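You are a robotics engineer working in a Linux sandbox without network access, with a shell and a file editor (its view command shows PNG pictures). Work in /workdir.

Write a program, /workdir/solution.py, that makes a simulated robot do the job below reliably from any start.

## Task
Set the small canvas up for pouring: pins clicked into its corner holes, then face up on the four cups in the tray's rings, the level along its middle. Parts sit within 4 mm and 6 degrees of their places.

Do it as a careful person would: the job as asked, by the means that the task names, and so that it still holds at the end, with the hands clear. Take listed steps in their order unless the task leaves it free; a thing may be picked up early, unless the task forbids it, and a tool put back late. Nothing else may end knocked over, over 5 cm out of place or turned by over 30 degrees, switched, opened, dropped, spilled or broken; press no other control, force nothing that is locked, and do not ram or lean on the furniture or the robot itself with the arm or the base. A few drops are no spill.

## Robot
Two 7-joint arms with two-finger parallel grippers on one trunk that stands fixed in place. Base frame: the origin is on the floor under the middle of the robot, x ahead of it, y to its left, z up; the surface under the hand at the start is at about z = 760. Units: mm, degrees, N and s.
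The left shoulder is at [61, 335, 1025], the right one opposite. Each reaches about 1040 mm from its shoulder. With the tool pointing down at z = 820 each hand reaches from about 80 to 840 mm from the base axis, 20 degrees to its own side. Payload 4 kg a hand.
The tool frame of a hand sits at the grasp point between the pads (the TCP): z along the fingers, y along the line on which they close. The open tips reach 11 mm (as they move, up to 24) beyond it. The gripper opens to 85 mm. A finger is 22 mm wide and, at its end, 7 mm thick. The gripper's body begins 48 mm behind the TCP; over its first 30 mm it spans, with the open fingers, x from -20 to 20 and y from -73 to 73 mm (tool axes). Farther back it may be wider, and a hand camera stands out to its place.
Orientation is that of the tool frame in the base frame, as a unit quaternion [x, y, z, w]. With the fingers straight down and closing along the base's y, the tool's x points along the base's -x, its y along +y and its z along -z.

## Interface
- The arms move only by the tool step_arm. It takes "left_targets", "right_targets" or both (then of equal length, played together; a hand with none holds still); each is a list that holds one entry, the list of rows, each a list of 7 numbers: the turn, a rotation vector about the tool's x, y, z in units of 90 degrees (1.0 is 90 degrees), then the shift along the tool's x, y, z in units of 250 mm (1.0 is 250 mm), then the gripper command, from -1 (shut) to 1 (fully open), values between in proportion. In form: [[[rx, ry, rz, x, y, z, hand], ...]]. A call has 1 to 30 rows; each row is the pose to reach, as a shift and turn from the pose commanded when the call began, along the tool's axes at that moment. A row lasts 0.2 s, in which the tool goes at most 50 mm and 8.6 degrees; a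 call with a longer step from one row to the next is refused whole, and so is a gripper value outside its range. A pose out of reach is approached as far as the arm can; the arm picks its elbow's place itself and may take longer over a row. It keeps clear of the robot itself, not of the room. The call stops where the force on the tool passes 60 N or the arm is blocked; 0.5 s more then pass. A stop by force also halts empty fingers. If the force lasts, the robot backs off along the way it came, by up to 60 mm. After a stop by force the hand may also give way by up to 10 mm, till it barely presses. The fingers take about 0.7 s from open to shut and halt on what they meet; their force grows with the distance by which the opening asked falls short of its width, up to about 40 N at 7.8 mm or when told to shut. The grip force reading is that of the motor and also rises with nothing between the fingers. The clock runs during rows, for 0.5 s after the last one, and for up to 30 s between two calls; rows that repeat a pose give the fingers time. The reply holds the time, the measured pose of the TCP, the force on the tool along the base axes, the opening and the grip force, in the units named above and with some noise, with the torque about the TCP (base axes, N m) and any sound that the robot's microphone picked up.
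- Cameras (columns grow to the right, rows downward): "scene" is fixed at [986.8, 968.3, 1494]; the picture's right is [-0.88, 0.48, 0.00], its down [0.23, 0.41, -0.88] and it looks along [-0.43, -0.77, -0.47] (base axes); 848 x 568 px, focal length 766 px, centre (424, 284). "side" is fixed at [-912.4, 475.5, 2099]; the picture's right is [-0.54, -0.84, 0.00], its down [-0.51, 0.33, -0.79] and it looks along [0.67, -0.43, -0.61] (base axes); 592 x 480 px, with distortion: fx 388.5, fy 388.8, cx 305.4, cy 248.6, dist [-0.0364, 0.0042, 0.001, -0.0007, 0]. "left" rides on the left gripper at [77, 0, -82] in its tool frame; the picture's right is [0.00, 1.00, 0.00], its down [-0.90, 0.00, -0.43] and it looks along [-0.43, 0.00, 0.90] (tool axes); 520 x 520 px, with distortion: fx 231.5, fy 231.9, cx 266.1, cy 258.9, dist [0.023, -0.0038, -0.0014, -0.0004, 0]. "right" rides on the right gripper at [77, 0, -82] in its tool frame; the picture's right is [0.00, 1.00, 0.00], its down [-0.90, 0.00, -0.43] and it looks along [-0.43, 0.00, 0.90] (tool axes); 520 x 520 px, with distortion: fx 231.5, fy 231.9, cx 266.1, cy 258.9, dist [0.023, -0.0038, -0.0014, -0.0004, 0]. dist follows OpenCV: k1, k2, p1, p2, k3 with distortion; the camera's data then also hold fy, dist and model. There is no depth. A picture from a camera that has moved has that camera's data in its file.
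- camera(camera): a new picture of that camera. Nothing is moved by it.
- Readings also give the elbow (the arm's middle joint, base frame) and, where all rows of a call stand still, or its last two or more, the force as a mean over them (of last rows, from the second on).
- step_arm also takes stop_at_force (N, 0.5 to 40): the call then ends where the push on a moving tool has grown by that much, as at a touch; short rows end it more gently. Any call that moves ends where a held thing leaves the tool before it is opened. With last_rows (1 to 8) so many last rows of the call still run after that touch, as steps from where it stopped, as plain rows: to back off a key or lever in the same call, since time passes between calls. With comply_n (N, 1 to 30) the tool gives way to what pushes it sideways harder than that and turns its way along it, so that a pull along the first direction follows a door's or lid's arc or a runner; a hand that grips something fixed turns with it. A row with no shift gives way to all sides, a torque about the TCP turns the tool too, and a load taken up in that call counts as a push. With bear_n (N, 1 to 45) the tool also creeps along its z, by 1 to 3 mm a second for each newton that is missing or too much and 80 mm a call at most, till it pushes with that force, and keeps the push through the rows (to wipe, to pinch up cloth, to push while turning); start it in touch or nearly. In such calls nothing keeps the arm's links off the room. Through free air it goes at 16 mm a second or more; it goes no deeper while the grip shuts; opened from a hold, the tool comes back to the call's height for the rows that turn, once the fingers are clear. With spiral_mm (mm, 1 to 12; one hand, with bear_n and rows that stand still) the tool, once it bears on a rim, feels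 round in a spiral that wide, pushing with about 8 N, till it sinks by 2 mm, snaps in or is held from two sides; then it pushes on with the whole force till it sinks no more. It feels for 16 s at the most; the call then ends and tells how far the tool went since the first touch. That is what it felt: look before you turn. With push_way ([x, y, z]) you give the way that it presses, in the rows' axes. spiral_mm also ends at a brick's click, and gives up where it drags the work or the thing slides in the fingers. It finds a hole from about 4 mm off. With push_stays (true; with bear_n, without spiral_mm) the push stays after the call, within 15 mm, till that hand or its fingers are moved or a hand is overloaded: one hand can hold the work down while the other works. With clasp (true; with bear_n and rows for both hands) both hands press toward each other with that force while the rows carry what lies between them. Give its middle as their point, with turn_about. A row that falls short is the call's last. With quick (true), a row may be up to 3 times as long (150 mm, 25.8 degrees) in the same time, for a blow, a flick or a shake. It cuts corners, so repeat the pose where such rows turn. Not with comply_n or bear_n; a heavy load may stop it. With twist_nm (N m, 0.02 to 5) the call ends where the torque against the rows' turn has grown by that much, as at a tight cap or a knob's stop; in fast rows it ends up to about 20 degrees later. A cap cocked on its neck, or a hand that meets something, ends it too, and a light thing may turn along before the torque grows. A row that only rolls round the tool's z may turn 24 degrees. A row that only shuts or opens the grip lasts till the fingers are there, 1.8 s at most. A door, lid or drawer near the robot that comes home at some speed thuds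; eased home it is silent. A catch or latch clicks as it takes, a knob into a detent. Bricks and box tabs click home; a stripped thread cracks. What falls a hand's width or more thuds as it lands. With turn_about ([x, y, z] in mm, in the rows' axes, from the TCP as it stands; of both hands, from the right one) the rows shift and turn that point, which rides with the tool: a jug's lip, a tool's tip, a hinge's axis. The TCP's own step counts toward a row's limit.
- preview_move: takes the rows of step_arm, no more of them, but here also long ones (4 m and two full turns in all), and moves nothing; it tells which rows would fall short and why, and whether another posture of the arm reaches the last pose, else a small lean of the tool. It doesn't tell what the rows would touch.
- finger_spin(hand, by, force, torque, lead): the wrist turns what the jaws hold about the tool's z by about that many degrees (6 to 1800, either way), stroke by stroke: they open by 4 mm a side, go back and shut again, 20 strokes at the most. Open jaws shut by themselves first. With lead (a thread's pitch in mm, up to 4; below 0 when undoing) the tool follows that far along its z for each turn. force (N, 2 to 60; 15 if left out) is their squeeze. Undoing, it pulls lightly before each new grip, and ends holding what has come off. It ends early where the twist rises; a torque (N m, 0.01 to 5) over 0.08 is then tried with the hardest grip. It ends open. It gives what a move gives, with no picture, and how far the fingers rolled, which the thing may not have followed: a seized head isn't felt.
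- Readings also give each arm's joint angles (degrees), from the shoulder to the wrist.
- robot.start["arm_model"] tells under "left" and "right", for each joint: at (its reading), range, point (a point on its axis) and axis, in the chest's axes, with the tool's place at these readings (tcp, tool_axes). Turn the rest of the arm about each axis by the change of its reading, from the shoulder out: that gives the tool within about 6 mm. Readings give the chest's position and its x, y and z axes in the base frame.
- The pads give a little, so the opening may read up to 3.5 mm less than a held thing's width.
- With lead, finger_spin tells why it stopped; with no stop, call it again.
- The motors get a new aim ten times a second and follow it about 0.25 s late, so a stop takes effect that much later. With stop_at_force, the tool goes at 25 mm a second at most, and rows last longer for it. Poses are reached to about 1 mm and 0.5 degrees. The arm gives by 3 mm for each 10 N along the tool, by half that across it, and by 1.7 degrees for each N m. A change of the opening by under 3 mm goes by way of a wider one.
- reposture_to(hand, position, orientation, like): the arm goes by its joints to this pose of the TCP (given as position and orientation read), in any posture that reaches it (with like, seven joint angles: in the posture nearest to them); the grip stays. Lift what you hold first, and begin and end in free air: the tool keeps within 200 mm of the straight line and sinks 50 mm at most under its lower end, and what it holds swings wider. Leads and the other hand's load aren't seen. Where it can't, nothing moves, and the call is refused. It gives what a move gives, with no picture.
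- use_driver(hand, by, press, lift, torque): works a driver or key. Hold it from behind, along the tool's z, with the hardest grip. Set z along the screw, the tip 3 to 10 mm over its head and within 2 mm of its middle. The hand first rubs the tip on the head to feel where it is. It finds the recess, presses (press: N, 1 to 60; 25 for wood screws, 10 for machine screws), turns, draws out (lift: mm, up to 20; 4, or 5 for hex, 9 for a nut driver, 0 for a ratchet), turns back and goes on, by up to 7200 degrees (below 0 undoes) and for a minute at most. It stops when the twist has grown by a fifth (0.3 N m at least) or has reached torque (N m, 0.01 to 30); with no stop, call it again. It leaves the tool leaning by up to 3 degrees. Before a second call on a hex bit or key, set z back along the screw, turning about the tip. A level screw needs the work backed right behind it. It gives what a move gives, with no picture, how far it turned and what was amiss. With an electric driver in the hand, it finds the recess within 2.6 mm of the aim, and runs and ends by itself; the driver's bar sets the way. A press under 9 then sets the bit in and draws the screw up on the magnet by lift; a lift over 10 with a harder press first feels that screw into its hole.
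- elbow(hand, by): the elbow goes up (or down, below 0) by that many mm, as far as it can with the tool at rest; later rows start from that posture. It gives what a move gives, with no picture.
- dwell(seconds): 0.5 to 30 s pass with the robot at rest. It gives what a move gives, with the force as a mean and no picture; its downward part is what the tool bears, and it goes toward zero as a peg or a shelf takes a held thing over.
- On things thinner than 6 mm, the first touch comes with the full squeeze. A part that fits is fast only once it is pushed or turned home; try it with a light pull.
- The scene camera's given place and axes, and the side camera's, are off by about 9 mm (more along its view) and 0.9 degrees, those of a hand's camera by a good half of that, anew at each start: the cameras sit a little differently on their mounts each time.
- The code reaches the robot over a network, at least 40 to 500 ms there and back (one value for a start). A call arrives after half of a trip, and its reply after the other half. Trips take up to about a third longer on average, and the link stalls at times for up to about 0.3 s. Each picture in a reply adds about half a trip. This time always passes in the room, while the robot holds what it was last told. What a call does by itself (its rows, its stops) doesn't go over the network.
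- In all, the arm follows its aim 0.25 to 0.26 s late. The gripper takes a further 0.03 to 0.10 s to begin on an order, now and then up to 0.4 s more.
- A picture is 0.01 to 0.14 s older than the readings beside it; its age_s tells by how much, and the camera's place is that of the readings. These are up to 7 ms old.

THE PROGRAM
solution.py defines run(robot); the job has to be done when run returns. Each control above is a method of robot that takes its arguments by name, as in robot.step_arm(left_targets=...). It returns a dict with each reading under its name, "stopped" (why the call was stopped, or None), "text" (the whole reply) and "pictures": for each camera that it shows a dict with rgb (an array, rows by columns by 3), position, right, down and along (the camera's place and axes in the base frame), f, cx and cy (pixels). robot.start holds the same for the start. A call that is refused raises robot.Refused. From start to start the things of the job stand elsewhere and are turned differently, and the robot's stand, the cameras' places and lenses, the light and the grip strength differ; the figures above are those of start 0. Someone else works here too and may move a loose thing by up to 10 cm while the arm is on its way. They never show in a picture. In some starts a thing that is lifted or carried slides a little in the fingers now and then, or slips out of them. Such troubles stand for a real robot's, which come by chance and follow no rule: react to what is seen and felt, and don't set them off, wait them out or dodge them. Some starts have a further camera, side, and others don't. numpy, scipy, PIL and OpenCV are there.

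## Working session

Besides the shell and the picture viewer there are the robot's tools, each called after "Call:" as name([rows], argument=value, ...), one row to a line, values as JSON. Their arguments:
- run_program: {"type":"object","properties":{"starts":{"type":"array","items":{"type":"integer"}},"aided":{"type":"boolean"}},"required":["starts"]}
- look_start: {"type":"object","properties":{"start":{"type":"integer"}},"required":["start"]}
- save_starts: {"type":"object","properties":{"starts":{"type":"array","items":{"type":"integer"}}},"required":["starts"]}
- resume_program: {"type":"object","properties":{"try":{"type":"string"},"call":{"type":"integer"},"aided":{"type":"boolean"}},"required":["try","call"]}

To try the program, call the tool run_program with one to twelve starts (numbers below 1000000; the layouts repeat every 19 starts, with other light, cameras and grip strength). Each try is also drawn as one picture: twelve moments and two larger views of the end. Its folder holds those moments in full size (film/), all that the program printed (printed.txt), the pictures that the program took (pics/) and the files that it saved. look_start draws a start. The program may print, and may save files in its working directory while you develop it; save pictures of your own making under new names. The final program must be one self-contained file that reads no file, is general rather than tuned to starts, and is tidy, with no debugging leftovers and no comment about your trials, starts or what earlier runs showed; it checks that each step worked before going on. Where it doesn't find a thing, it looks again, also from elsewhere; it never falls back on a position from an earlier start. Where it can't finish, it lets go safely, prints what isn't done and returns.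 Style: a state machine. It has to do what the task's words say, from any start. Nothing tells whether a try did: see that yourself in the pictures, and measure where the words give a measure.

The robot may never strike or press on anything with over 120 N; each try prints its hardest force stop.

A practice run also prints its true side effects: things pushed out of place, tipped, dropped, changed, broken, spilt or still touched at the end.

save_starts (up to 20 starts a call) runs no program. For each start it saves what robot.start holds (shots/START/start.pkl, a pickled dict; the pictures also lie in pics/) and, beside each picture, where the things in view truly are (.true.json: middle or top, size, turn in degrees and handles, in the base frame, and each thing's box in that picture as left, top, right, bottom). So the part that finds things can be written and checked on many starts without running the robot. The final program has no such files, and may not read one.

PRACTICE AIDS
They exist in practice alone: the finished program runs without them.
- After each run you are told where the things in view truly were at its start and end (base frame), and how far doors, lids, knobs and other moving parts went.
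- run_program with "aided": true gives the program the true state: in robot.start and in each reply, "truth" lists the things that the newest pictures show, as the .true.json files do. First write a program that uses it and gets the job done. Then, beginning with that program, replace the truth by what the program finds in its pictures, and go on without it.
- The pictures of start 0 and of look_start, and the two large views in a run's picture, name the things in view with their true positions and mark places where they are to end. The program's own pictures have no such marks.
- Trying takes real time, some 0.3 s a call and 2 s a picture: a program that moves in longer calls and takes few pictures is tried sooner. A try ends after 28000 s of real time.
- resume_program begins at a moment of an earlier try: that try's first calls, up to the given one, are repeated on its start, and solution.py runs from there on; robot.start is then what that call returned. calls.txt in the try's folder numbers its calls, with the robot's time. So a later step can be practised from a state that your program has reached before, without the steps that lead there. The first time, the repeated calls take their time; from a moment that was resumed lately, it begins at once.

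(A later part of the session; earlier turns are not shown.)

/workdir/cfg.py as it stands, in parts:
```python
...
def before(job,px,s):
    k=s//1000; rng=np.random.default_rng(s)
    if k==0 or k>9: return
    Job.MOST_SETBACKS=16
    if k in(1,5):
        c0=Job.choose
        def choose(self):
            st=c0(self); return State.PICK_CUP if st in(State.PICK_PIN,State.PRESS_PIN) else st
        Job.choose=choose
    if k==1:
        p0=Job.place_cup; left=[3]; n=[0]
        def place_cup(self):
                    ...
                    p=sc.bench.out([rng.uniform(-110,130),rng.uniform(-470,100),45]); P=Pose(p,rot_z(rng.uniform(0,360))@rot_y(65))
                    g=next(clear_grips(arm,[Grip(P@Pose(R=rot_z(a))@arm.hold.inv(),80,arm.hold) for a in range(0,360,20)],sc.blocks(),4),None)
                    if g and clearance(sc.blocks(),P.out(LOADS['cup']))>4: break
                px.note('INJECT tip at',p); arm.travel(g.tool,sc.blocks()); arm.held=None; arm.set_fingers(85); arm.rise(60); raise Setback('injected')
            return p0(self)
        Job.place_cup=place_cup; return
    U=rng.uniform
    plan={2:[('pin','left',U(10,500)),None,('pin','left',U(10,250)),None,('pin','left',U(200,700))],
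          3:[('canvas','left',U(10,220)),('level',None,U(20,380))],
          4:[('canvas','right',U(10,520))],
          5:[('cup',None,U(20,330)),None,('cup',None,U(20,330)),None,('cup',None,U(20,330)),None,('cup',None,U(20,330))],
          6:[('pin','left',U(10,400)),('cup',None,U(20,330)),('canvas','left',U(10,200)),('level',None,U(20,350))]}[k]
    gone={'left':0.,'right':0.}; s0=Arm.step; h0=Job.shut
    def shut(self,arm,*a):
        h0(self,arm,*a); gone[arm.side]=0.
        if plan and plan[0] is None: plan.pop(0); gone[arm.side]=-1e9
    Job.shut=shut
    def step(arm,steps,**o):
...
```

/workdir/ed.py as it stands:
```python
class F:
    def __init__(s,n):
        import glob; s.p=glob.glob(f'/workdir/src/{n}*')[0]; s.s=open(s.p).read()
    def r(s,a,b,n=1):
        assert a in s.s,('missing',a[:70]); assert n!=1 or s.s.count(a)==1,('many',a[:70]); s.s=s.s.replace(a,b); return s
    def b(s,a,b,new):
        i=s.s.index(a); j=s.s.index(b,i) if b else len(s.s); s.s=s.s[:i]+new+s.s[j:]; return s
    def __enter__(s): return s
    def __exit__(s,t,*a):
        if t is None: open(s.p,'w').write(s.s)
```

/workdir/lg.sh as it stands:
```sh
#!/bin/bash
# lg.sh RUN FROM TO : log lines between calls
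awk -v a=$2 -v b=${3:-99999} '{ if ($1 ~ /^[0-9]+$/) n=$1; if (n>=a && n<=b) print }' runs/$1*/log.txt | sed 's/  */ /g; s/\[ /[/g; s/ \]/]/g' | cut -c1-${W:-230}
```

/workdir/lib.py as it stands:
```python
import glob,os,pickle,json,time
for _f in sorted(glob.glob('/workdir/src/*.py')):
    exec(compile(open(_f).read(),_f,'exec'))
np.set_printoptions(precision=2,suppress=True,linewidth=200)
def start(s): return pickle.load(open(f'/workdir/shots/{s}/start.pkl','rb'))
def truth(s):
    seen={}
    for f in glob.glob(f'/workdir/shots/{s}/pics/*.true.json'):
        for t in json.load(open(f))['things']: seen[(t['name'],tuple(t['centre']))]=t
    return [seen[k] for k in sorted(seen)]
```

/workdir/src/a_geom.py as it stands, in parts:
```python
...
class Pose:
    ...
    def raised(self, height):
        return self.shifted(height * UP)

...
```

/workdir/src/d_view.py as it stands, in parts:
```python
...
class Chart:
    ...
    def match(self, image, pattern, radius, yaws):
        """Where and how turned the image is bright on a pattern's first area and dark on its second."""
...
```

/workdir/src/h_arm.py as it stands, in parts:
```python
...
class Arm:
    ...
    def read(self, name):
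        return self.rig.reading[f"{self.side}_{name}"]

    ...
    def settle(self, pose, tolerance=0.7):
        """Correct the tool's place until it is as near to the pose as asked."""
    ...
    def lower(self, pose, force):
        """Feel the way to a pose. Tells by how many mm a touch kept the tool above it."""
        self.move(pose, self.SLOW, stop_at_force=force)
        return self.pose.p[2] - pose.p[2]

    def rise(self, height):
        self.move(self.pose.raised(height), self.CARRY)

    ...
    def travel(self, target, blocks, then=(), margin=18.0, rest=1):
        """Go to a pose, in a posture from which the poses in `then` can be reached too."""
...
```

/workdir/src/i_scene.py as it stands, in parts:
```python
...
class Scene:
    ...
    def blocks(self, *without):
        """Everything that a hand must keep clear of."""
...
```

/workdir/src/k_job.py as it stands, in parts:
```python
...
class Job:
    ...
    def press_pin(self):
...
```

Call:
run_program(starts=[13,1001,1005,5002,5008,2004], aided=true)

```text
start 13: the program ran to its end; ended at 942 s after 456 calls; force stops 0; side effects: none; picture: runs/024_start13/film.png
truly, at the start (base frame, mm): drip tray middle [670.0, -100.0, 776.0], turned -90.0 degrees; riser cup middle [474.0, -343.0, 793.0], turned -99.0 degrees; riser cup middle [624.0, -501.0, 790.0], turned 137.0 degrees; riser cup middle [795.0, -297.0, 793.0], turned 18.0 degrees; riser cup middle [728.0, -474.0, 793.0], turned 91.0 degrees; small canvas middle [720.0, 193.0, 777.0], turned -123.0 degrees; pocket level middle [478.0, -221.0, 783.0], turned 84.0 degrees; giant push pin middle [442.0, -24.0, 769.0], turned -21.0 degrees; giant push pin middle [567.0, 235.0, 777.0], turned 162.0 degrees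; giant push pin middle [499.0, -51.0, 777.0], turned 117.0 degrees; giant push pin middle [466.0, 95.0, 773.0], turned -67.0 degrees; cork block middle [535.0, 160.0, 776.0], turned -90.0 degrees; blue work board middle [635.0, -100.0, 764.0], turned -90.0 degrees; teal paint bottle middle [924.0, -8.0, 870.0], turned -91.0 degrees; gold paint bottle middle [923.0, -52.0, 870.0], turned -91.0 degrees; cream paint bottle middle [924.0, -97.0, 870.0], turned -91.0 degrees
truly, at the end (base frame, mm): drip tray middle [670.0, -100.0, 776.0], turned -90.0 degrees; riser cup middle [729.0, -184.0, 797.0], turned -99.0 degrees; riser cup middle [609.0, -185.0, 797.0], turned 136.0 degrees; riser cup middle [729.0, -14.0, 797.0], turned 17.0 degrees; riser cup middle [609.0, -14.0, 797.0], turned 91.0 degrees; small canvas middle [670.0, -99.0, 855.0], turned -90.0 degrees; pocket level middle [670.0, -98.0, 879.0], turned 90.0 degrees; giant push pin middle [730.0, -185.0, 839.0], turned 119.0 degrees; giant push pin middle [610.0, -185.0, 839.0], turned 4.0 degrees; giant push pin middle [610.0, -14.0, 840.0], turned 173.0 degrees; pour stand leaflet middle [637.0, 568.0, 893.0], turned -57.0 degrees; cork block middle [535.0, 160.0, 776.0], turned -90.0 degrees
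155 PRESS_PIN: the pin doesn't click home
192 PRESS_PIN: the pin doesn't click home
456 The canvas is set up for pouring.
calls 456 setbacks 2 real 979

start 1001: the program ran to its end; ended at 1348 s after 573 calls; force stops 0; side effects: none; picture: runs/024_start1001/film.png
truly, at the start (base frame, mm): drip tray middle [670.0, -100.0, 776.0], turned -90.0 degrees; riser cup middle [474.0, -343.0, 793.0], turned -99.0 degrees; riser cup middle [624.0, -502.0, 790.0], turned 137.0 degrees; riser cup middle [795.0, -297.0, 793.0], turned 17.0 degrees; riser cup middle [728.0, -474.0, 793.0], turned 91.0 degrees; small canvas middle [720.0, 193.0, 777.0], turned -123.0 degrees; pocket level middle [478.0, -221.0, 783.0], turned 84.0 degrees; giant push pin middle [442.0, -24.0, 769.0], turned -21.0 degrees; giant push pin middle [567.0, 235.0, 777.0], turned 162.0 degrees; giant push pin middle [499.0, -51.0, 777.0], turned 117.0 degrees; giant push pin middle [466.0, 95.0, 773.0], turned -67.0 degrees; cork block middle [535.0, 160.0, 776.0], turned -90.0 degrees; blue work board middle [635.0, -100.0, 764.0], turned -90.0 degrees
truly, at the end (base frame, mm): drip tray middle [670.0, -100.0, 776.0], turned -90.0 degrees; riser cup middle [730.0, -16.0, 797.0], turned -144.0 degrees; riser cup middle [609.0, -185.0, 797.0], turned 136.0 degrees; riser cup middle [730.0, -186.0, 797.0], turned 136.0 degrees; riser cup middle [610.0, -15.0, 797.0], turned -29.0 degrees; small canvas middle [720.0, 193.0, 777.0], turned -123.0 degrees; pocket level middle [478.0, -221.0, 783.0], turned 84.0 degrees; giant push pin middle [442.0, -24.0, 769.0], turned -21.0 degrees; giant push pin middle [567.0, 235.0, 777.0], turned 162.0 degrees; giant push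 pin middle [499.0, -51.0, 777.0], turned 117.0 degrees; giant push pin middle [466.0, 95.0, 773.0], turned -67.0 degrees; blue work board middle [635.0, -100.0, 764.0], turned -90.0 degrees; dark blue paint bottle middle [926.0, -191.0, 870.0], turned -92.0 degrees; pour stand leaflet middle [637.0, 568.0, 893.0], turned -57.0 degrees; green paint bottle middle [923.0, -141.0, 870.0], turned -91.0 degrees; cream paint bottle middle [924.0, -97.0, 870.0], turned -91.0 degrees
truly, parts that move: dark blue paint bottle nozzle turns from 0 (shut) to 180 (open) degrees: 0 at the start, 0 to 0 on the way, 0 at the end; dryer switch slides from 0 (shut) to 16 (open) mm: -0 at the start, -0 to -0 on the way, -0 at the end
65 PLACE_CUP: injected
126 PICK_CUP: the fingers missed the cup
190 PLACE_CUP: injected
271 PLACE_CUP: injected
306 PICK_CUP: the fingers missed the cup
342 PICK_CUP: the fingers missed the cup
376 PICK_CUP: the fingers missed the cup
411 PICK_CUP: the fingers missed the cup
446 PICK_CUP: the fingers missed the cup
482 PICK_CUP: the fingers missed the cup
calls 573 setbacks 10 real 1461

start 1005: the program ran to its end; ended at 1253 s after 542 calls; force stops 0; side effects: none; picture: runs/024_start1005/film.png
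truly, at the start (base frame, mm): drip tray middle [616.0, 92.0, 776.0], turned -91.0 degrees; riser cup middle [521.0, -162.0, 793.0], turned -151.0 degrees; riser cup middle [535.0, -308.0, 790.0], turned -180.0 degrees; riser cup middle [703.0, -230.0, 793.0], turned -112.0 degrees; riser cup middle [632.0, -319.0, 785.0], turned 168.0 degrees; small canvas middle [696.0, 343.0, 777.0], turned 178.0 degrees; pocket level middle [435.0, 53.0, 783.0], turned -123.0 degrees; giant push pin middle [442.0, 519.0, 769.0], turned 44.0 degrees; giant push pin middle [552.0, 311.0, 777.0], turned -169.0 degrees; giant push pin middle [443.0, 244.0, 777.0], turned -28.0 degrees; giant push pin middle [420.0, 322.0, 775.0], turned -66.0 degrees; cork block middle [487.0, 355.0, 776.0], turned -91.0 degrees; blue work board middle [581.0, 93.0, 764.0], turned -91.0 degrees; teal paint bottle middle [874.0, 192.0, 870.0], turned -91.0 degrees; gold paint bottle middle [873.0, 148.0, 870.0], turned -91.0 degrees
truly, at the end (base frame, mm): drip tray middle [616.0, 92.0, 776.0], turned -91.0 degrees; riser cup middle [679.0, 177.0, 797.0], turned -97.0 degrees; riser cup middle [675.0, 4.0, 797.0], turned 133.0 degrees; riser cup middle [559.0, 179.0, 797.0], turned 28.0 degrees; riser cup middle [553.0, 7.0, 797.0], turned 167.0 degrees; small canvas middle [696.0, 343.0, 777.0], turned 178.0 degrees; pocket level middle [435.0, 53.0, 783.0], turned -123.0 degrees; giant push pin middle [442.0, 519.0, 769.0], turned 44.0 degrees; giant push pin middle [552.0, 311.0, 777.0], turned -169.0 degrees; giant push pin middle [443.0, 244.0, 777.0], turned -28.0 degrees; giant push pin middle [420.0, 322.0, 775.0], turned -66.0 degrees; blue work board middle [581.0, 93.0, 764.0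], turned -91.0 degrees; cork block middle [487.0, 355.0, 776.0], turned -91.0 degrees; dark blue paint bottle middle [876.0, 10.0, 870.0], turned -92.0 degrees; green paint bottle middle [873.0, 59.0, 870.0], turned -91.0 degrees; cream paint bottle middle [874.0, 103.0, 870.0], turned -91.0 degrees
72 PLACE_CUP: injected
103 PICK_CUP: the cup has moved
171 PLACE_CUP: injected
224 PICK_CUP: the fingers missed the cup
309 PLACE_CUP: injected
350 PICK_CUP: the fingers missed the cup
390 PICK_CUP: the fingers missed the cup
429 PICK_CUP: the fingers missed the cup
calls 542 setbacks 8 real 1287

start 5002: the program ran to its end; ended at 530 s after 285 calls; force stops 0; side effects: none; picture: runs/024_start5002/film.png
truly, at the start (base frame, mm): drip tray middle [670.0, 50.0, 776.0], turned -90.0 degrees; riser cup middle [452.0, 1.0, 790.0], turned 37.0 degrees; riser cup middle [640.0, -212.0, 793.0], turned -5.0 degrees; riser cup middle [756.0, -145.0, 793.0], turned -23.0 degrees; riser cup middle [730.0, -271.0, 793.0], turned -116.0 degrees; small canvas middle [704.0, 358.0, 777.0], turned 12.0 degrees; pocket level middle [507.0, -288.0, 783.0], turned -170.0 degrees; giant push pin middle [516.0, 414.0, 777.0], turned -71.0 degrees; giant push pin middle [466.0, 182.0, 773.0], turned -90.0 degrees; giant push pin middle [638.0, 214.0, 777.0], turned 46.0 degrees; giant push pin middle [461.0, 221.0, 771.0], turned -132.0 degrees; cork block middle [535.0, 310.0, 776.0], turned -90.0 degrees; blue work board middle [635.0, 50.0, 764.0], turned -90.0 degrees
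truly, at the end (base frame, mm): drip tray middle [670.0, 50.0, 776.0], turned -90.0 degrees; riser cup middle [729.0, -36.0, 797.0], turned 8.0 degrees; riser cup middle [610.0, 135.0, 797.0], turned -7.0 degrees; riser cup middle [730.0, 135.0, 797.0], turned 4.0 degrees; riser cup middle [610.0, -36.0, 797.0], turned -115.0 degrees; small canvas middle [704.0, 358.0, 777.0], turned 12.0 degrees; pocket level middle [507.0, -288.0, 783.0], turned -170.0 degrees; giant push pin middle [516.0, 414.0, 777.0], turned -71.0 degrees; giant push pin middle [466.0, 182.0, 773.0], turned -90.0 degrees; giant push pin middle [638.0, 214.0, 777.0], turned 46.0 degrees; giant push pin middle [461.0, 221.0, 771.0], turned -132.0 degrees; cork block middle [535.0, 310.0, 776.0], turned -90.0 degrees; pour stand leaflet middle [636.0, 705.0, 893.0], turned -58.0 degrees
67 PLACE_CUP: the cup has slipped out of the right hand
133 PLACE_CUP: the cup has slipped out of the right hand
197 PLACE_CUP: the cup has slipped out of the right hand
262 PLACE_CUP: the cup has slipped out of the right hand
calls 285 setbacks 4 real 560

start 5008: the program ran to its end; ended at 576 s after 301 calls; force stops 0; side effects: none; picture: runs/024_start5008/film.png
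truly, at the start (base frame, mm): drip tray middle [622.0, -86.0, 776.0], turned -91.0 degrees; riser cup middle [530.0, -268.0, 793.0], turned -6.0 degrees; riser cup middle [429.0, -134.0, 793.0], turned 111.0 degrees; riser cup middle [674.0, -489.0, 790.0], turned -85.0 degrees; riser cup middle [649.0, -386.0, 793.0], turned -13.0 degrees; small canvas middle [654.0, 186.0, 777.0], turned -91.0 degrees; pocket level middle [506.0, -377.0, 783.0], turned -176.0 degrees; giant push pin middle [536.0, 262.0, 777.0], turned -32.0 degrees; giant push pin middle [475.0, 48.0, 777.0], turned -11.0 degrees; giant push pin middle [462.0, 242.0, 777.0], turned -29.0 degrees; giant push pin middle [435.0, -34.0, 777.0], turned 54.0 degrees; cork block middle [493.0, 177.0, 776.0], turned -91.0 degrees; blue work board middle [587.0, -85.0, 764.0], turned -91.0 degrees; stand cup middle [837.0, -525.0, 786.0], turned -10.0 degrees; paint cup middle [760.0, -675.0, 816.0], turned -70.0 degrees; dark blue paint bottle middle [876.0, -191.0, 870.0], turned -92.0 degrees
truly, at the end (base frame, mm): drip tray middle [622.0, -86.0, 776.0], turned -91.0 degrees; riser cup middle [684.0, -3.0, 797.0], turned -3.0 degrees; riser cup middle [680.0, -173.0, 797.0], turned 129.0 degrees; riser cup middle [560.0, -168.0, 797.0], turned -88.0 degrees; riser cup middle [563.0, 1.0, 797.0], turned -15.0 degrees; small canvas middle [654.0, 186.0, 777.0], turned -91.0 degrees; pocket level middle [506.0, -377.0, 783.0], turned -176.0 degrees; giant push pin middle [536.0, 262.0, 777.0], turned -32.0 degrees; giant push pin middle [475.0, 48.0, 777.0], turned -11.0 degrees; giant push pin middle [462.0, 242.0, 777.0], turned -29.0 degrees; giant push pin middle [435.0, -34.0, 777.0],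 turned 54.0 degrees; blue work board middle [587.0, -85.0, 764.0], turned -91.0 degrees; green paint bottle middle [873.0, -141.0, 870.0], turned -91.0 degrees; dark blue paint bottle middle [876.0, -191.0, 870.0], turned -92.0 degrees; pour stand leaflet middle [591.0, 559.0, 893.0], turned -66.0 degrees; cream paint bottle middle [874.0, -97.0, 870.0], turned -91.0 degrees
truly, parts that move: dryer switch slides from 0 (shut) to 16 (open) mm: -0 at the start, -0 to -0 on the way, -0 at the end
66 PLACE_CUP: the cup has slipped out of the right hand
127 PLACE_CUP: the cup has slipped out of the right hand
191 PLACE_CUP: the cup has slipped out of the right hand
255 PLACE_CUP: the cup has slipped out of the right hand
calls 301 setbacks 4 real 615

start 2004: the program ran to its end; ended at 646 s after 352 calls; force stops 0; side effects: none; picture: runs/024_start2004/film.png
truly, at the start (base frame, mm): drip tray middle [620.0, 0.0, 776.0], turned -90.0 degrees; riser cup middle [571.0, -283.0, 793.0], turned 51.0 degrees; riser cup middle [589.0, -374.0, 793.0], turned 174.0 degrees; riser cup middle [690.0, -215.0, 793.0], turned 50.0 degrees; riser cup middle [690.0, -310.0, 793.0], turned 120.0 degrees; small canvas middle [642.0, 292.0, 777.0], turned -14.0 degrees; pocket level middle [432.0, -85.0, 783.0], turned 94.0 degrees; giant push pin middle [480.0, 95.0, 777.0], turned 65.0 degrees; giant push pin middle [404.0, 59.0, 779.0], turned -97.0 degrees; giant push pin middle [403.0, 313.0, 769.0], turned 159.0 degrees; giant push pin middle [400.0, 162.0, 769.0], turned 19.0 degrees; cork block middle [485.0, 260.0, 776.0], turned -90.0 degrees; blue work board middle [585.0, 0.0, 764.0], turned -90.0 degrees
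truly, at the end (base frame, mm): drip tray middle [620.0, 0.0, 776.0], turned -90.0 degrees; riser cup middle [571.0, -283.0, 793.0], turned 51.0 degrees; riser cup middle [589.0, -374.0, 793.0], turned 174.0 degrees; riser cup middle [690.0, -215.0, 793.0], turned 50.0 degrees; riser cup middle [690.0, -310.0, 793.0], turned 120.0 degrees; small canvas middle [641.0, 291.0, 777.0], turned -14.0 degrees; pocket level middle [432.0, -85.0, 783.0], turned 94.0 degrees; giant push pin middle [543.0, 254.0, 793.0], turned 142.0 degrees; giant push pin middle [573.0, 370.0, 794.0], turned 167.0 degrees; giant push pin middle [738.0, 328.0, 793.0], turned 123.0 degrees; giant push pin middle [709.0, 211.0, 793.0], turned 89.0 degrees; cork block middle [485.0, 260.0, 776.0], turned -90.0 degrees; blue work board middle [585.0, 0.0, 764.0], turned -90.0 degrees; stand cup middle [838.0, 423.0, 786.0], turned -80.0 degrees; teal paint bottle middle [874.0, 92.0, 870.0], turned -91.0 degrees; gold paint bottle middle [873.0, 47.0, 870.0], turned -91.0 degrees
69 SEAT_PIN: the pin has slipped out of the left hand
133 SEAT_PIN: the pin has slipped out of the left hand
calls 352 setbacks 2 real 674
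```

```bash
cd /workdir; W=170 ./lg.sh 024_start13 139 156 | cut -c1-190; echo ...; W=170 ./lg.sh 024_start13 183 192; echo ...;  W=170 ./lg.sh 024_start13 219 232; for r in 1001 1005; do grep -B1 "missed the cup" runs/024_start$r/log.txt | grep -v '^--\|!!' | sed 's/  */ /g' | cut -c1-110; done
```

```text
139 step l 3 t300 [707.6 281.5 817.8] yaw58 z52 F [-0.7 -1.5 0.1] w 16.7 38.0 [52 72 56 76 1 43 -88] 3 : as much as was asked 
140 step l 4 t302 [708.2 281.6 816.9] yaw59 z53 F [-1.4 -0.8 5.4] w 16.7 37.9 [52 72 56 76 1 43 -89] 3 : as much as was asked 
141 step l 3 t304 [708.2 281.6 816.9] yaw59 z53 F [-0. 0. 0.2] w 30.3 0.1 [52 72 56 76 1 43 -89] 
142 step l 3 t305 [707.8 282.1 858.3] yaw58 z52 F [-0.6 -0.5 0.] w 30.3 0.0 [52 68 57 76 2 46 -86] 
== 142 CHOOSE real 342
== 142 PRESS_PIN real 342
143 step l 10 t308 [691.3 146.7 930.2] yaw60 z0 F [-0.3 -0.3 0.1] w 30.3 0.1 [25 56 29 41 -24 87 -66] 
144 camera left #41 PRESS_PIN
145 step l 16 t312 [664. 95.7 893.7] yaw60 z25 F [-0. -0. 0.] w 30.3 0.1 [48 58 41 55 -9 73 -82] 
146 camera left #42 PRESS_PIN
 > refit canvas_back_shape from <719.5 193.2 777.6 y56.8 e-0.1 z0.1> [<719.5 191.9 777.6 y56.8 e-0.1 z0.1> 0.78]
 > fit from <716.2 296.3 801.3 y-180.0 e-90.0 z90.0> [<716.4 296.8 803.3 y-121.9 e-88.9 z89.4> 1.55]
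147 step l 21 t318 [717.2 296.4 858.8] yaw-0 z0 F [-0.3 -0.4 0.7] w 0.3 29.0 [9 58 18 49 -16 75 5] 
148 step l 2 t319 [716.1 297.3 850.3] yaw-0 z0 F [0.3 0. 0.1] w 0.3 28.7 [10 58 18 50 -16 74 5] 
149 step l 2 t320 [716.9 296.5 849.3] yaw-0 z0 F [0. 0. 0.2] w 0.3 28.6 [9 59 18 48 -16 75 5] 
150 step l 5 t322 [718.9 297.8 839.6] yaw0 z0 F [-1.1 -0.3 5.2] w 0.3 27.9 [9 59 18 50 -16 73 5] 4 : as much as was asked 
151 step l 3 t324 [717.1 297.3 880.9] yaw0 z0 F [0.2 0. -0.3] w 0.3 29.0 [9 57 18 46 -15 78 4] 
152 step l 10 t326 [669.1 210.1 930.8] yaw-20 z0 F [0.3 -0. -1.2] w 0.3 28.7 [16 48 14 54 -10 79 15] 
153 camera left #43 PRESS_PIN
154 step l 19 t331 [663.6 290.3 893.8] yaw-60 z25 F [0.2 -0. 0.2] w 0.3 29.0 [-12 42 -8 80 -22 50 80] 
155 camera left #44 PRESS_PIN
 > refit canvas_back_shape from <719.5 191.9 777.6 y56.8 e-0.1 z0.1> [<719.8 191.8 777.6 y56.7 e-0.1 z0.1> 0.78]
 > fit from <716.6 296.2 801.5 y-180.0 e-90.0 z90.0> [<716.2 296.2 803.7 y10.3 e-88.7 z91.2> 0.90]
!! PRESS_PIN: the pin doesn't click home
== 155 RECOVER real 366
156 step l 3 t333 [663.6 290.3 893.7] yaw-60 z25 F [0. 0.1 0.] w 30.9 0.1 [-12 42 -8 80 -22 50 80] 
...
183 step l 14 t386 [691.7 293.4 993.7] yaw-27 z12 F [-0.2 -0.1 -0.1] w 0.0 30.7 [-2 45 1 50 -13 82 32] 
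184 step l 13 t390 [715.9 296.3 858.4] yaw-0 z0 F [-0.7 0. -0.1] w 0.0 30.0 [6 58 10 48 -9 75 2] 
185 step l 2 t391 [715. 296.9 849.9] yaw-0 z0 F [-0.6 0. -0.2] w 0.0 30.9 [6 57 10 50 -9 73 2] 
186 step l 2 t392 [716.1 296.2 848.9] yaw-0 z0 F [-0.4 -0.2 0.3] w 0.0 30.6 [7 58 10 49 -9 74 1] 
187 step l 5 t394 [719.2 297.5 837.9] yaw1 z0 F [-0.9 -1.8 5.1] w 0.0 30.0 [6 58 10 50 -9 72 1] 4 : as much as was asked 
188 step l 3 t395 [719.3 298.2 880.1] yaw1 z0 F [-0.2 0.3 -0.1] w 0.0 30.4 [6 56 10 46 -9 77 1] 
189 step l 10 t398 [668. 210.9 930.2] yaw-20 z0 F [0.2 0.1 -0.9] w 0.0 30.1 [13 48 6 54 -5 78 12] 
190 camera left #55 PRESS_PIN
191 step l 20 t403 [663.4 289.7 893.7] yaw-60 z25 F [0.2 0.1 -0.3] w 0.0 30.8 [-18 43 -18 80 -14 49 74] 
192 camera left #56 PRESS_PIN
 > refit canvas_back_shape from <719.8 191.7 777.3 y56.7 e-0.1 z0.2> [<719.7 191.8 777.6 y56.7 e-0.1 z0.2> 0.79]
 > fit from <716.6 296.3 801.2 y-180.0 e-90.0 z90.0> [<716.9 296.3 802.4 y45.5 e-89.8 z90.1> 0.87]
!! PRESS_PIN: the pin doesn't click home
== 192 RECOVER real 434
...
219 step l 11 t455 [661.2 94.3 892.6] yaw60 z25 F [0.1 -0.1 0.] w 30.8 0.1 [46 56 32 55 -2 72 -86] 
220 camera left #66 PRESS_PIN
 > refit canvas_back_shape from <719.6 191.6 776.7 y56.7 e0.1 z0.2> [<719.7 191.5 777.3 y56.6 e0.1 z0.1> 0.80]
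 > fit from <716.6 295.9 801.5 y-180.0 e-90.0 z90.0> [<716.8 296.9 800.9 y-133.2 e-89.2 z89.5> 1.26]
221 step l 16 t460 [692. 201.3 873.2] yaw-36 z12 F [0. -0.3 0.7] w 0.2 30.6 [18 55 4 51 9 75 18] 
222 step l 15 t463 [717.8 296.4 856.1] yaw-120 z0 F [0. -0.4 -0.1] w 0.2 30.5 [-4 59 -19 47 17 76 110] 
223 step l 2 t464 [716. 297.5 847.2] yaw-120 z0 F [-0.1 -0.8 0.5] w 0.2 30.6 [-4 59 -19 48 17 74 109] 
224 step l 5 t467 [720.8 296.9 836.9] yaw-120 z0 F [-0.2 0.1 3.9] w 0.2 30.9 [-4 60 -19 48 17 73 109] 4 : as much as was asked {'heard': 'snap'}
225 step l 3 t468 [719.8 297.6 879.1] yaw-120 z1 F [-0.7 -0.3 -0.8] w 0.2 30.9 [-4 58 -19 46 17 78 110] 
== 225 CHOOSE real 495
== 225 PICK_PIN real 495
226 step l 8 t474 [598. 291.1 879.5] yaw-120 z0 F [-0.2 0.2 0.2] w 0.2 30.1 [-8 42 -21 80 16 61 104] 
227 camera left #67 PICK_PIN
228 step l 10 t478 [576. 247.8 895.4] yaw-140 z25 F [-0. -0.1 -0.1] w 0.2 30.5 [14 31 -11 101 43 44 87] 
229 camera left #68 PICK_PIN
230 step l 15 t482 [566.6 250.2 894.7] yaw-80 z25 F [-0.2 -0.4 -0.] w 0.2 30.6 [20 44 -1 74 22 76 50] 
231 camera left #69 PICK_PIN
 > find_pins [<568.7 240.7 776.6 y-107.6 e0.9 z0.9>]
232 step l 17 t490 [581.3 254.8 843.1] yaw-103 z24 F [0.2 -0.1 -0.5] w 25.0 0.0 [-11 56 -23 64 2 79 100] 
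126 step r 3 t273 [ 534. -426.9 801.6] yaw96 z40 F [ 0. -0. 0.2] w 52.3 29.3 [ 38 53 41 104 14 35 74] 
306 step r 3 t692 [ 609.6 -319.2 800.2] yaw137 z40 F [0.1 0.3 0.2] w 52.8 29.5 [ 50 53 46 112 11 7 103] 
342 step r 3 t786 [ 611.5 -318.7 800.3] yaw138 z40 F [-0.1 0.1 -0. ] w 53.2 24.0 [ 49 53 45 112 9 6 106] 
376 step r 3 t879 [ 611.8 -317.8 799.6] yaw138 z40 F [0. 0.2 0.1] w 52.3 29.1 [ 49 53 45 112 10 6 105] 
411 step r 3 t972 [ 610.9 -319.9 800.2] yaw137 z40 F [0.2 0. 0. ] w 53.0 26.2 [ 49 53 46 111 10 8 104] 
446 step r 3 t1066 [ 609.3 -321.5 800.3] yaw137 z40 F [0. 0.1 0.1] w 52.8 29.5 [ 50 53 46 112 9 7 105] 
482 step r 3 t1162 [ 607.6 -323.7 800.9] yaw136 z40 F [ 0.1 -0. 0.1] w 52.0 29.3 [ 50 53 46 111 9 9 104] 
224 step r 3 t504 [ 585.7 -122.2 800.9] yaw150 z40 F [ 0.2 -0.1 0. ] w 52.3 36.5 [ 64 53 37 103 28 21 81] 
350 step r 3 t805 [657.1 -88.7 804. ] yaw-164 z28 F [-0. -0.3 -0. ] w 52.8 30.1 [ 30 53 34 85 -70 53 -123] 
390 step r 3 t909 [659.7 -86.2 801. ] yaw-157 z20 F [-0.2 -0.1 -0.1] w 52.2 36.4 [ 26 64 36 54 -52 80 -148] 
429 step r 3 t1011 [660.1 -86.3 802.6] yaw-158 z20 F [ 0. -0.2 0. ] w 52.3 36.7 [ 26 64 36 56 -52 78 -148] 
```

```bash
cd /workdir && python - <<'EOF'
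import glob,re
for d in sorted(glob.glob('runs/02[124]*')):
    out=[];st=''
    for l in open(d+'/log.txt'):
        if l.startswith('=='):
            st=l.split()[2]
            if st in('SEAT_PIN','PRESS_PIN'): out.append(st[0])
        elif st in('SEAT_PIN','PRESS_PIN') and re.match(r'\d+ step',l):
            if 'went' in l: out[-1]+='o'
            elif 'asked' in l: out[-1]+='t'
            if 'snap' in l: out[-1]+='!'
    print(d[5:],' '.join(out))
EOF
python ev.py 024_start1005 | head -9; python ev.py 024_start500 | grep new;  python ev.py 024_start2 | grep new; grep -h -A12 "STAND_CUP real" runs/024_start1001/log.txt | grep -v camera | sed 's/  */ /g' | cut -c1-150 | head -14
```

```text
021_start1 Stt! Stt! Stt! Stt!
021_start3 Stt! Stt! Sto
021_start5 Stt! Stt! Stt!
021_start6 Stt P! Stt! Stt! Stt!
022_start10 Stt P! Stt! Stot! Stt!
022_start3 Stt! Stt! Stt! Stt!
022_start5 Stt! Stt! Stt! Stt!
022_start7 Stt! Stt Pt! Stt! Stt!
022_start8 Stt! Stt! Stt! Stt!
022_start9 Stt! Stt! Stt! Stt!
024_start1001 
024_start1005 
024_start13 Stt P! Stt! Stt Pt Pt Pt! Stt!
024_start2004 S S Stt Pt! Stt! Sto! Stt!
024_start5002 
024_start5008 
024_start1005 72 PLACE_CUP: injected
      71 step r 3 t172 [ 509.6 -117.8 825.3] yaw-170 z63 F [0. 0.1 0. ] w 85.1 0.0 
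      72 step r 4 t174 [ 509.4 -117.5 884.3] yaw-170 z63 F [ 0.3 1.1 -0.7] w 85.1 0.0 
      new: [('cup', [503, -60, 802], 20)]
024_start1005 103 PICK_CUP: the cup has moved
      102 step r 18 t240 [499.2 -61.5 875.1] yaw-101 z7 F [-0.2 0.2 0. ] w 72.3 0.0 
       > fit cup_shape from <502.5 -59.5 802.4 y-1.4 e9.7 z19.6> [<502.3 -59.4 802.3 y-1.4 e9.7 z19.6> 0.06]
      new: [('cup', [510, -135, 793], 0)]
024_start1005 171 PLACE_CUP: injected
      new: [('cup', [743, -58, 802], 10)]
      new: [('cup', [526, -15, 793], 0)]
      new: [('cup', [621, 31, 797], 0)]
      new: [('cup', [610, -36, 797], 0)]
      new: [('cup', [640, -67, 797], 0)]
      new: [('cup', [489, -143, 803], 25), ('cup', [760, -675, 816], 0)]
      new: []
      new: [('cup', [593, -274, 793], 0)]
      new: [('pin', [618, 291, 780], 91)]
      new: [('pin', [619, 101, 781], 91)]
== 162 STAND_CUP real 396
163 step r 16 t361 [ 533.3 -420.9 840.3] yaw24 z46 F [-0.2 -0.4 0.4] w 51.5 28.8 [49 62 60 98 -5 47 30] 
164 step r 15 t364 [ 534.3 -415.7 839.9] yaw-24 z55 F [-0.6 0.3 -0.3] w 51.5 29.3 [ 56 80 78 94 -25 57 -24] 
165 step r 15 t368 [ 535. -412.3 824.7] yaw-91 z62 F [-0.1 0.3 0.3] w 51.5 29.4 [ 61 97 92 93 -39 64 -73] 
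166 step r 4 t370 [ 535. -411.6 804.1] yaw-92 z62 F [-0.1 -0.5 -0.7] w 51.5 28.9 [ 60 99 90 91 -40 65 -75] 4 : as much as was asked 
167 step r 3 t371 [ 535. -411.6 804.2] yaw-92 z62 F [0.1 0.1 0. ] w 72.0 0.1 [ 60 99 90 91 -40 65 -75] 
168 step r 4 t373 [ 534.5 -411.5 865. ] yaw-92 z62 F [ 0.4 0.5 -0.2] w 72.0 0.1 [ 60 93 94 93 -36 66 -71] 
== 168 PICK_CUP real 411
169 step r 16 t377 [ 525. -364.2 915.8] yaw-80 z0 F [-0.2 0.1 -0.4] w 72.0 0.0 [ 39 50 80 96 -50 79 -30] 
171 step r 9 t380 [ 534.9 -420.6 929.6] yaw-80 z25 F [ 0.4 -0.4 -0.3] w 72.0 0.1 [ 8 52 65 80 -56 101 -22] 
 > fit_cup [<534.7 -422.1 794.5 y-100.0 e0.3 z0.4> 0.85]
--
== 224 STAND_CUP real 555
225 step r 15 t513 [ 713.4 -333.2 837.7] yaw55 z48 F [0.2 0. 0. ] w 51.8 29.0 [33 57 25 80 40 44 15] 
```

```bash
cd /workdir && python - <<'EOF'
from ed import F
with F('j') as f:
    f.r("merit, 49.5, 6)","merit, 52.5, 6)")
with F('k') as f:
    f.b('''        arm.opening = 0.0
        arm.travel(press.raised(15)''','''        if self.rig.snaps == snaps:
            pin = pin_in_hole''','''        arm.opening, snaps = 0.0, self.rig.snaps
        arm.travel(press.raised(15), scene.blocks(), then=[press])
        arm.settle(press.raised(5), 1.0)
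        for force in (18, 26, 34, 40):
            if self.rig.snaps == snaps:
                arm.lower(press.raised(-30), force)
        arm.rise(45)
''')
    f.r('''    def press_pin(self):
''','''    def press_pin(self):
        """Press a pin ever harder until it clicks; if it never does, it has to be seen to be home already."""
''')
EOF
python - <<'EOF'
import re
s=open('/workdir/cfg.py').read()
s=s.replace("3:[('canvas','left',U(10,220)),('level',None,U(20,380))]","3:[('canvas','left',20+s%10*22),('level',None,30+s%10*40)]").replace("4:[('canvas','right',U(10,520))]","4:[('canvas','right',30+s%10*65),('level',None,390-s%10*40)]")
s=s.replace("Job.MOST_SETBACKS=16","Job.MOST_SETBACKS=16 if k in(1,2,5) else 7")
open('/workdir/cfg.py','w').write(s)
EOF
```

```text
(no output)
```

Call:
run_program(starts=[3003,3017,4000,4012,4024,4036], aided=true)

```text
start 3003: the program ran to its end; ended at 897 s after 474 calls; force stops 0; side effects: none; picture: runs/025_start3003/film.png
truly, at the start (base frame, mm): drip tray middle [620.0, -100.0, 776.0], turned -90.0 degrees; riser cup middle [567.0, -297.0, 793.0], turned 16.0 degrees; riser cup middle [460.0, -202.0, 793.0], turned 4.0 degrees; riser cup middle [711.0, -291.0, 793.0], turned 96.0 degrees; riser cup middle [740.0, -469.0, 792.0], turned 103.0 degrees; small canvas middle [645.0, 173.0, 777.0], turned -90.0 degrees; pocket level middle [599.0, -424.0, 783.0], turned 34.0 degrees; giant push pin middle [429.0, -59.0, 777.0], turned 161.0 degrees; giant push pin middle [404.0, -59.0, 769.0], turned -167.0 degrees; giant push pin middle [410.0, 157.0, 771.0], turned -75.0 degrees; giant push pin middle [434.0, 249.0, 777.0], turned -112.0 degrees; cork block middle [485.0, 160.0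, 776.0], turned -90.0 degrees; blue work board middle [585.0, -100.0, 764.0], turned -90.0 degrees; teal paint bottle middle [874.0, -8.0, 870.0], turned -91.0 degrees; gold paint bottle middle [873.0, -53.0, 870.0], turned -91.0 degrees; cream paint bottle middle [874.0, -97.0, 870.0], turned -91.0 degrees
truly, at the end (base frame, mm): drip tray middle [620.0, -100.0, 776.0], turned -90.0 degrees; riser cup middle [559.0, -15.0, 797.0], turned 16.0 degrees; riser cup middle [680.0, -15.0, 797.0], turned 5.0 degrees; riser cup middle [679.0, -186.0, 797.0], turned 96.0 degrees; riser cup middle [560.0, -185.0, 797.0], turned 58.0 degrees; small canvas middle [620.0, -100.0, 855.0], turned -90.0 degrees; pocket level middle [620.0, -100.0, 879.0], turned 90.0 degrees; giant push pin middle [679.0, -15.0, 839.0], turned -141.0 degrees; giant push pin middle [560.0, -186.0, 839.0], turned 3.0 degrees; giant push pin middle [680.0, -186.0, 839.0], turned -72.0 degrees; pour stand leaflet middle [578.0, 542.0, 893.0], turned -59.0 degrees; cork block middle [485.0, 160.0, 776.0], turned -90.0 degrees
truly, parts that move: dryer switch slides from 0 (shut) to 16 (open) mm: -0 at the start, -0 to -0 on the way, -0 at the end; dark blue paint bottle nozzle turns from 0 (shut) to 180 (open) degrees: 0 at the start, 0 to 0 on the way, 0 at the end
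203 PLACE_CUP: the cup has slipped out of the right hand
334 PASS_CANVAS: the canvas has slipped out of the left hand
420 LAY_LEVEL: the level has slipped out of the right hand
474 The canvas is set up for pouring.
calls 474 setbacks 3 real 961

start 3017: the program ran to its end; ended at 992 s after 432 calls; force stops 0; side effects: none; picture: runs/025_start3017/film.png
truly, at the start (base frame, mm): drip tray middle [670.0, -50.0, 776.0], turned -90.0 degrees; riser cup middle [606.0, -304.0, 793.0], turned 49.0 degrees; riser cup middle [449.0, -249.0, 790.0], turned 27.0 degrees; riser cup middle [776.0, -251.0, 793.0], turned -153.0 degrees; riser cup middle [714.0, -362.0, 793.0], turned 65.0 degrees; small canvas middle [719.0, 223.0, 777.0], turned -165.0 degrees; pocket level middle [535.0, -310.0, 783.0], turned -86.0 degrees; giant push pin middle [479.0, 176.0, 777.0], turned 139.0 degrees; giant push pin middle [457.0, -71.0, 769.0], turned -166.0 degrees; giant push pin middle [492.0, 18.0, 777.0], turned -65.0 degrees; giant push pin middle [522.0, -133.0, 777.0], turned 177.0 degrees; cork block middle [535.0, 210.0, 776.0], turned -90.0 degrees; blue work board middle [635.0, -50.0, 764.0], turned -90.0 degrees
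truly, at the end (base frame, mm): drip tray middle [670.0, -50.0, 776.0], turned -90.0 degrees; riser cup middle [730.0, -137.0, 797.0], turned 49.0 degrees; riser cup middle [611.0, 36.0, 797.0], turned -3.0 degrees; riser cup middle [730.0, 35.0, 797.0], turned -137.0 degrees; riser cup middle [611.0, -136.0, 797.0], turned 66.0 degrees; small canvas middle [701.0, 212.0, 785.0], turned -135.0 degrees; pocket level middle [535.0, -310.0, 783.0], turned -86.0 degrees; giant push pin middle [684.0, 110.0, 808.0], turned 170.0 degrees; giant push pin middle [598.0, 194.0, 802.0], turned -53.0 degrees; giant push pin middle [804.0, 232.0, 801.0], turned 78.0 degrees; giant push pin middle [718.0, 316.0, 795.0], turned 171.0 degrees; cork block middle [535.0, 210.0, 776.0], turned -90.0 degrees; pour stand leaflet middle [631.0, 632.0, 893.0], turned -60.0 degrees
truly, parts that move: teal paint bottle nozzle turns from 0 (shut) to 180 (open) degrees: 0 at the start, 0 to 0 on the way, 0 at the end; dark blue paint bottle nozzle turns from 0 (shut) to 180 (open) degrees: 0 at the start, 0 to 0 on the way, 0 at the end
297 PASS_CANVAS: the canvas has slipped out of the left hand
320 SURVEY: the canvas isn't in sight
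342 SURVEY: the canvas isn't in sight
364 SURVEY: the canvas isn't in sight
386 SURVEY: the canvas isn't in sight
408 SURVEY: the canvas isn't in sight
430 SURVEY: the canvas isn't in sight
432 Not done: canvas on the cups, level on the canvas
calls 432 setbacks 7 real 918

start 4000: the program ran to its end; ended at 864 s after 467 calls; force stops 0; side effects: small canvas on the floor; push pin on the floor; push pin on the floor; push pin on the floor; push pin on the floor; picture: runs/025_start4000/film.png
truly, at the start (base frame, mm): drip tray middle [610.0, -82.0, 776.0], turned -89.0 degrees; riser cup middle [443.0, -174.0, 793.0], turned 45.0 degrees; riser cup middle [589.0, -486.0, 790.0], turned -79.0 degrees; riser cup middle [704.0, -290.0, 793.0], turned -180.0 degrees; riser cup middle [684.0, -392.0, 793.0], turned 121.0 degrees; small canvas middle [674.0, 241.0, 777.0], turned -3.0 degrees; pocket level middle [467.0, -412.0, 783.0], turned 97.0 degrees; giant push pin middle [523.0, 105.0, 777.0], turned -88.0 degrees; giant push pin middle [516.0, 188.0, 777.0], turned 25.0 degrees; giant push pin middle [426.0, -35.0, 777.0], turned 67.0 degrees; giant push pin middle [420.0, -104.0, 777.0], turned -7.0 degrees; cork block middle [473.0, 176.0, 776.0], turned -89.0 degrees; blue work board middle [575.0, -83.0, 764.0], turned -89.0 degrees; paint cup middle [760.0, -675.0, 816.0], turned -70.0 degrees
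truly, at the end (base frame, mm): drip tray middle [610.0, -82.0, 776.0], turned -89.0 degrees; riser cup middle [670.0, 4.0, 797.0], turned 45.0 degrees; riser cup middle [551.0, -167.0, 797.0], turned -81.0 degrees; riser cup middle [670.0, -168.0, 797.0], turned 180.0 degrees; riser cup middle [551.0, 3.0, 797.0], turned 120.0 degrees; small canvas middle [242.0, -365.0, 35.0], turned 104.0 degrees; pocket level middle [467.0, -412.0, 783.0], turned 97.0 degrees; giant push pin middle [163.0, -297.0, 19.0], turned -22.0 degrees; giant push pin middle [321.0, -433.0, 19.0], turned -52.0 degrees; giant push pin middle [205.0, -463.0, 19.0], turned -36.0 degrees; pour stand leaflet middle [579.0, 578.0, 893.0], turned -63.0 degrees; cork block middle [473.0, 176.0, 776.0], turned -89.0 degrees
truly, parts that move: dryer switch slides from 0 (shut) to 16 (open) mm: -0 at the start, -0 to -0 on the way, -0 at the end
262 PLACE_CUP: the right arm stopped in row 9 (right hand): the held thing left the tool; the commanded pose is now the measured one
327 PLACE_CUP: the right arm stopped in row 15 (right hand): the held thing left the tool; the commanded pose is now the measured one
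404 PASS_CANVAS: the canvas has shifted in the right hand
408 SURVEY: the canvas has shifted in the right hand
439 LAY_CANVAS: the canvas isn't where the fingers took it
443 SURVEY: the canvas has slipped out of the right hand
465 SURVEY: the canvas isn't in sight
467 Not done: canvas on the cups, level on the canvas
calls 467 setbacks 7 real 988

start 4012: the program ran to its end; ended at 1118 s after 525 calls; force stops 0; side effects: none; picture: runs/025_start4012/film.png
truly, at the start (base frame, mm): drip tray middle [620.0, 50.0, 776.0], turned -90.0 degrees; riser cup middle [527.0, -166.0, 793.0], turned -142.0 degrees; riser cup middle [544.0, -350.0, 790.0], turned -96.0 degrees; riser cup middle [696.0, -156.0, 793.0], turned -133.0 degrees; riser cup middle [729.0, -341.0, 791.0], turned -52.0 degrees; small canvas middle [670.0, 326.0, 777.0], turned 93.0 degrees; pocket level middle [386.0, -33.0, 769.0], turned -103.0 degrees; giant push pin middle [450.0, 277.0, 777.0], turned -1.0 degrees; giant push pin middle [419.0, 472.0, 769.0], turned 49.0 degrees; giant push pin middle [535.0, 332.0, 777.0], turned -126.0 degrees; giant push pin middle [461.0, -33.0, 777.0], turned -30.0 degrees; cork block middle [485.0, 310.0, 776.0], turned -90.0 degrees; blue work board middle [585.0, 50.0, 764.0], turned -90.0 degrees; teal paint bottle middle [874.0, 142.0, 870.0], turned -91.0 degrees; gold paint bottle middle [873.0, 97.0, 870.0], turned -91.0 degrees; cream paint bottle middle [874.0, 53.0, 870.0], turned -91.0 degrees
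truly, at the end (base frame, mm): drip tray middle [620.0, 50.0, 776.0], turned -90.0 degrees; riser cup middle [679.0, -37.0, 797.0], turned -140.0 degrees; riser cup middle [561.0, -34.0, 797.0], turned -102.0 degrees; riser cup middle [681.0, 134.0, 797.0], turned -132.0 degrees; riser cup middle [559.0, 135.0, 797.0], turned -53.0 degrees; small canvas middle [590.0, 245.0, 818.0], turned 89.0 degrees; pocket level middle [386.0, -33.0, 769.0], turned -103.0 degrees; giant push pin middle [529.0, 159.0, 815.0], turned 49.0 degrees; blue work board middle [585.0, 50.0, 764.0], turned -90.0 degrees; cork block middle [485.0, 310.0, 776.0], turned -90.0 degrees; cream paint bottle middle [874.0, 53.0, 870.0], turned -91.0 degrees; gold paint bottle middle [873.0, 97.0, 870.0], turned -91.0 degrees; green paint bottle middle [873.0, 9.0, 870.0], turned -91.0 degrees; teal paint bottle middle [874.0, 142.0, 870.0], turned -91.0 degrees; dark blue paint bottle middle [876.0, -41.0, 870.0], turned -92.0 degrees; pour stand leaflet middle [575.0, 720.0, 893.0], turned -60.0 degrees
136 PICK_PIN: the pin has moved
175 SEAT_PIN: the left arm stopped in row 17 (left hand): the held thing left the tool; the commanded pose is now the measured one
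383 PLACE_CUP: the cup has slipped out of the right hand
432 LAY_CANVAS: the canvas has slipped out of the right hand
463 PICK_CUP: a cup isn't in sight
493 PICK_CUP: a cup isn't in sight
523 PICK_CUP: a cup isn't in sight
525 Not done: cups in the rings, canvas on the cups, level on the canvas
calls 525 setbacks 7 real 1249

start 4024: the program ran to its end; ended at 959 s after 478 calls; force stops 0; side effects: none; picture: runs/025_start4024/film.png
truly, at the start (base frame, mm): drip tray middle [670.0, -50.0, 776.0], turned -90.0 degrees; riser cup middle [606.0, -304.0, 793.0], turned 49.0 degrees; riser cup middle [449.0, -249.0, 790.0], turned 27.0 degrees; riser cup middle [776.0, -251.0, 793.0], turned -153.0 degrees; riser cup middle [714.0, -362.0, 793.0], turned 65.0 degrees; small canvas middle [719.0, 223.0, 777.0], turned -165.0 degrees; pocket level middle [535.0, -310.0, 783.0], turned -86.0 degrees; giant push pin middle [479.0, 176.0, 777.0], turned 139.0 degrees; giant push pin middle [457.0, -71.0, 769.0], turned -166.0 degrees; giant push pin middle [492.0, 18.0, 777.0], turned -65.0 degrees; giant push pin middle [522.0, -133.0, 777.0], turned 177.0 degrees; cork block middle [535.0, 210.0, 776.0], turned -90.0 degrees; blue work board middle [635.0, -50.0, 764.0], turned -90.0 degrees; paint cup middle [810.0, -625.0, 816.0], turned -70.0 degrees
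truly, at the end (base frame, mm): drip tray middle [670.0, -50.0, 776.0], turned -90.0 degrees; riser cup middle [730.0, -137.0, 797.0], turned 49.0 degrees; riser cup middle [612.0, 36.0, 797.0], turned -1.0 degrees; riser cup middle [731.0, 35.0, 797.0], turned -138.0 degrees; riser cup middle [609.0, -137.0, 797.0], turned 65.0 degrees; small canvas middle [634.0, -9.0, 815.0], turned -87.0 degrees; pocket level middle [535.0, -310.0, 783.0], turned -86.0 degrees; giant push pin middle [578.0, -95.0, 793.0], turned -37.0 degrees; giant push pin middle [570.0, 75.0, 805.0], turned 71.0 degrees; giant push pin middle [690.0, 81.0, 804.0], turned -8.0 degrees; cork block middle [535.0, 210.0, 776.0], turned -90.0 degrees; pour stand leaflet middle [631.0, 632.0, 893.0], turned -60.0 degrees
truly, parts that move: teal paint bottle nozzle turns from 0 (shut) to 180 (open) degrees: 0 at the start, 0 to 0 on the way, 0 at the end; dark blue paint bottle nozzle turns from 0 (shut) to 180 (open) degrees: 0 at the start, 0 to 0 on the way, 0 at the end
91 PICK_PIN: the fingers missed the pin
181 PICK_PIN: the fingers missed the pin
216 PICK_PIN: the fingers missed the pin
408 LAY_CANVAS: the canvas has slipped out of the right hand
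432 REGRIP_CANVAS: the canvas's edge is out of reach
454 REGRIP_CANVAS: the canvas's edge is out of reach
476 REGRIP_CANVAS: the canvas's edge is out of reach
478 Not done: canvas on the cups, level on the canvas
calls 478 setbacks 7 real 1028

start 4036: the program ran to its end; ended at 1101 s after 550 calls; force stops 0; side effects: none; picture: runs/025_start4036/film.png
truly, at the start (base frame, mm): drip tray middle [635.0, 8.0, 776.0], turned -89.0 degrees; riser cup middle [460.0, 24.0, 793.0], turned -91.0 degrees; riser cup middle [408.0, -266.0, 791.0], turned 118.0 degrees; riser cup middle [681.0, -229.0, 793.0], turned -120.0 degrees; riser cup middle [686.0, -346.0, 793.0], turned 60.0 degrees; small canvas middle [645.0, 273.0, 777.0], turned -90.0 degrees; pocket level middle [497.0, -354.0, 783.0], turned 93.0 degrees; giant push pin middle [537.0, 329.0, 777.0], turned -172.0 degrees; giant push pin middle [409.0, -5.0, 769.0], turned -177.0 degrees; giant push pin middle [409.0, 107.0, 769.0], turned 5.0 degrees; giant push pin middle [406.0, 231.0, 771.0], turned 88.0 degrees; cork block middle [485.0, 260.0, 776.0], turned -90.0 degrees; blue work board middle [585.0, 0.0, 764.0], turned -90.0 degrees; teal paint bottle middle [874.0, 92.0, 870.0], turned -91.0 degrees; gold paint bottle middle [873.0, 48.0, 870.0], turned -91.0 degrees; cream paint bottle middle [874.0, 3.0, 870.0], turned -91.0 degrees
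truly, at the end (base frame, mm): drip tray middle [635.0, 8.0, 776.0], turned -89.0 degrees; riser cup middle [694.0, 95.0, 797.0], turned -137.0 degrees; riser cup middle [574.0, 93.0, 797.0], turned 104.0 degrees; riser cup middle [697.0, -76.0, 797.0], turned -120.0 degrees; riser cup middle [575.0, -79.0, 797.0], turned 59.0 degrees; small canvas middle [635.0, 8.0, 855.0], turned -89.0 degrees; pocket level middle [635.0, 6.0, 879.0], turned 91.0 degrees; giant push pin middle [576.0, -79.0, 839.0], turned 20.0 degrees; giant push pin middle [694.0, 94.0, 840.0], turned -41.0 degrees; giant push pin middle [574.0, 92.0, 839.0], turned 73.0 degrees; cork block middle [485.0, 260.0, 776.0], turned -90.0 degrees; pour stand leaflet middle [583.0, 670.0, 893.0], turned -58.0 degrees
246 PICK_CUP: the cup has moved
331 PLACE_CUP: the right arm stopped in row 11 (right hand): the held thing left the tool; the commanded pose is now the measured one
404 LAY_CANVAS: the right arm stopped in row 1 (right hand): the held thing left the tool; the commanded pose is now the measured one
473 LAY_LEVEL: the level has slipped out of the right hand
550 The canvas is set up for pouring.
calls 550 setbacks 4 real 1147
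```

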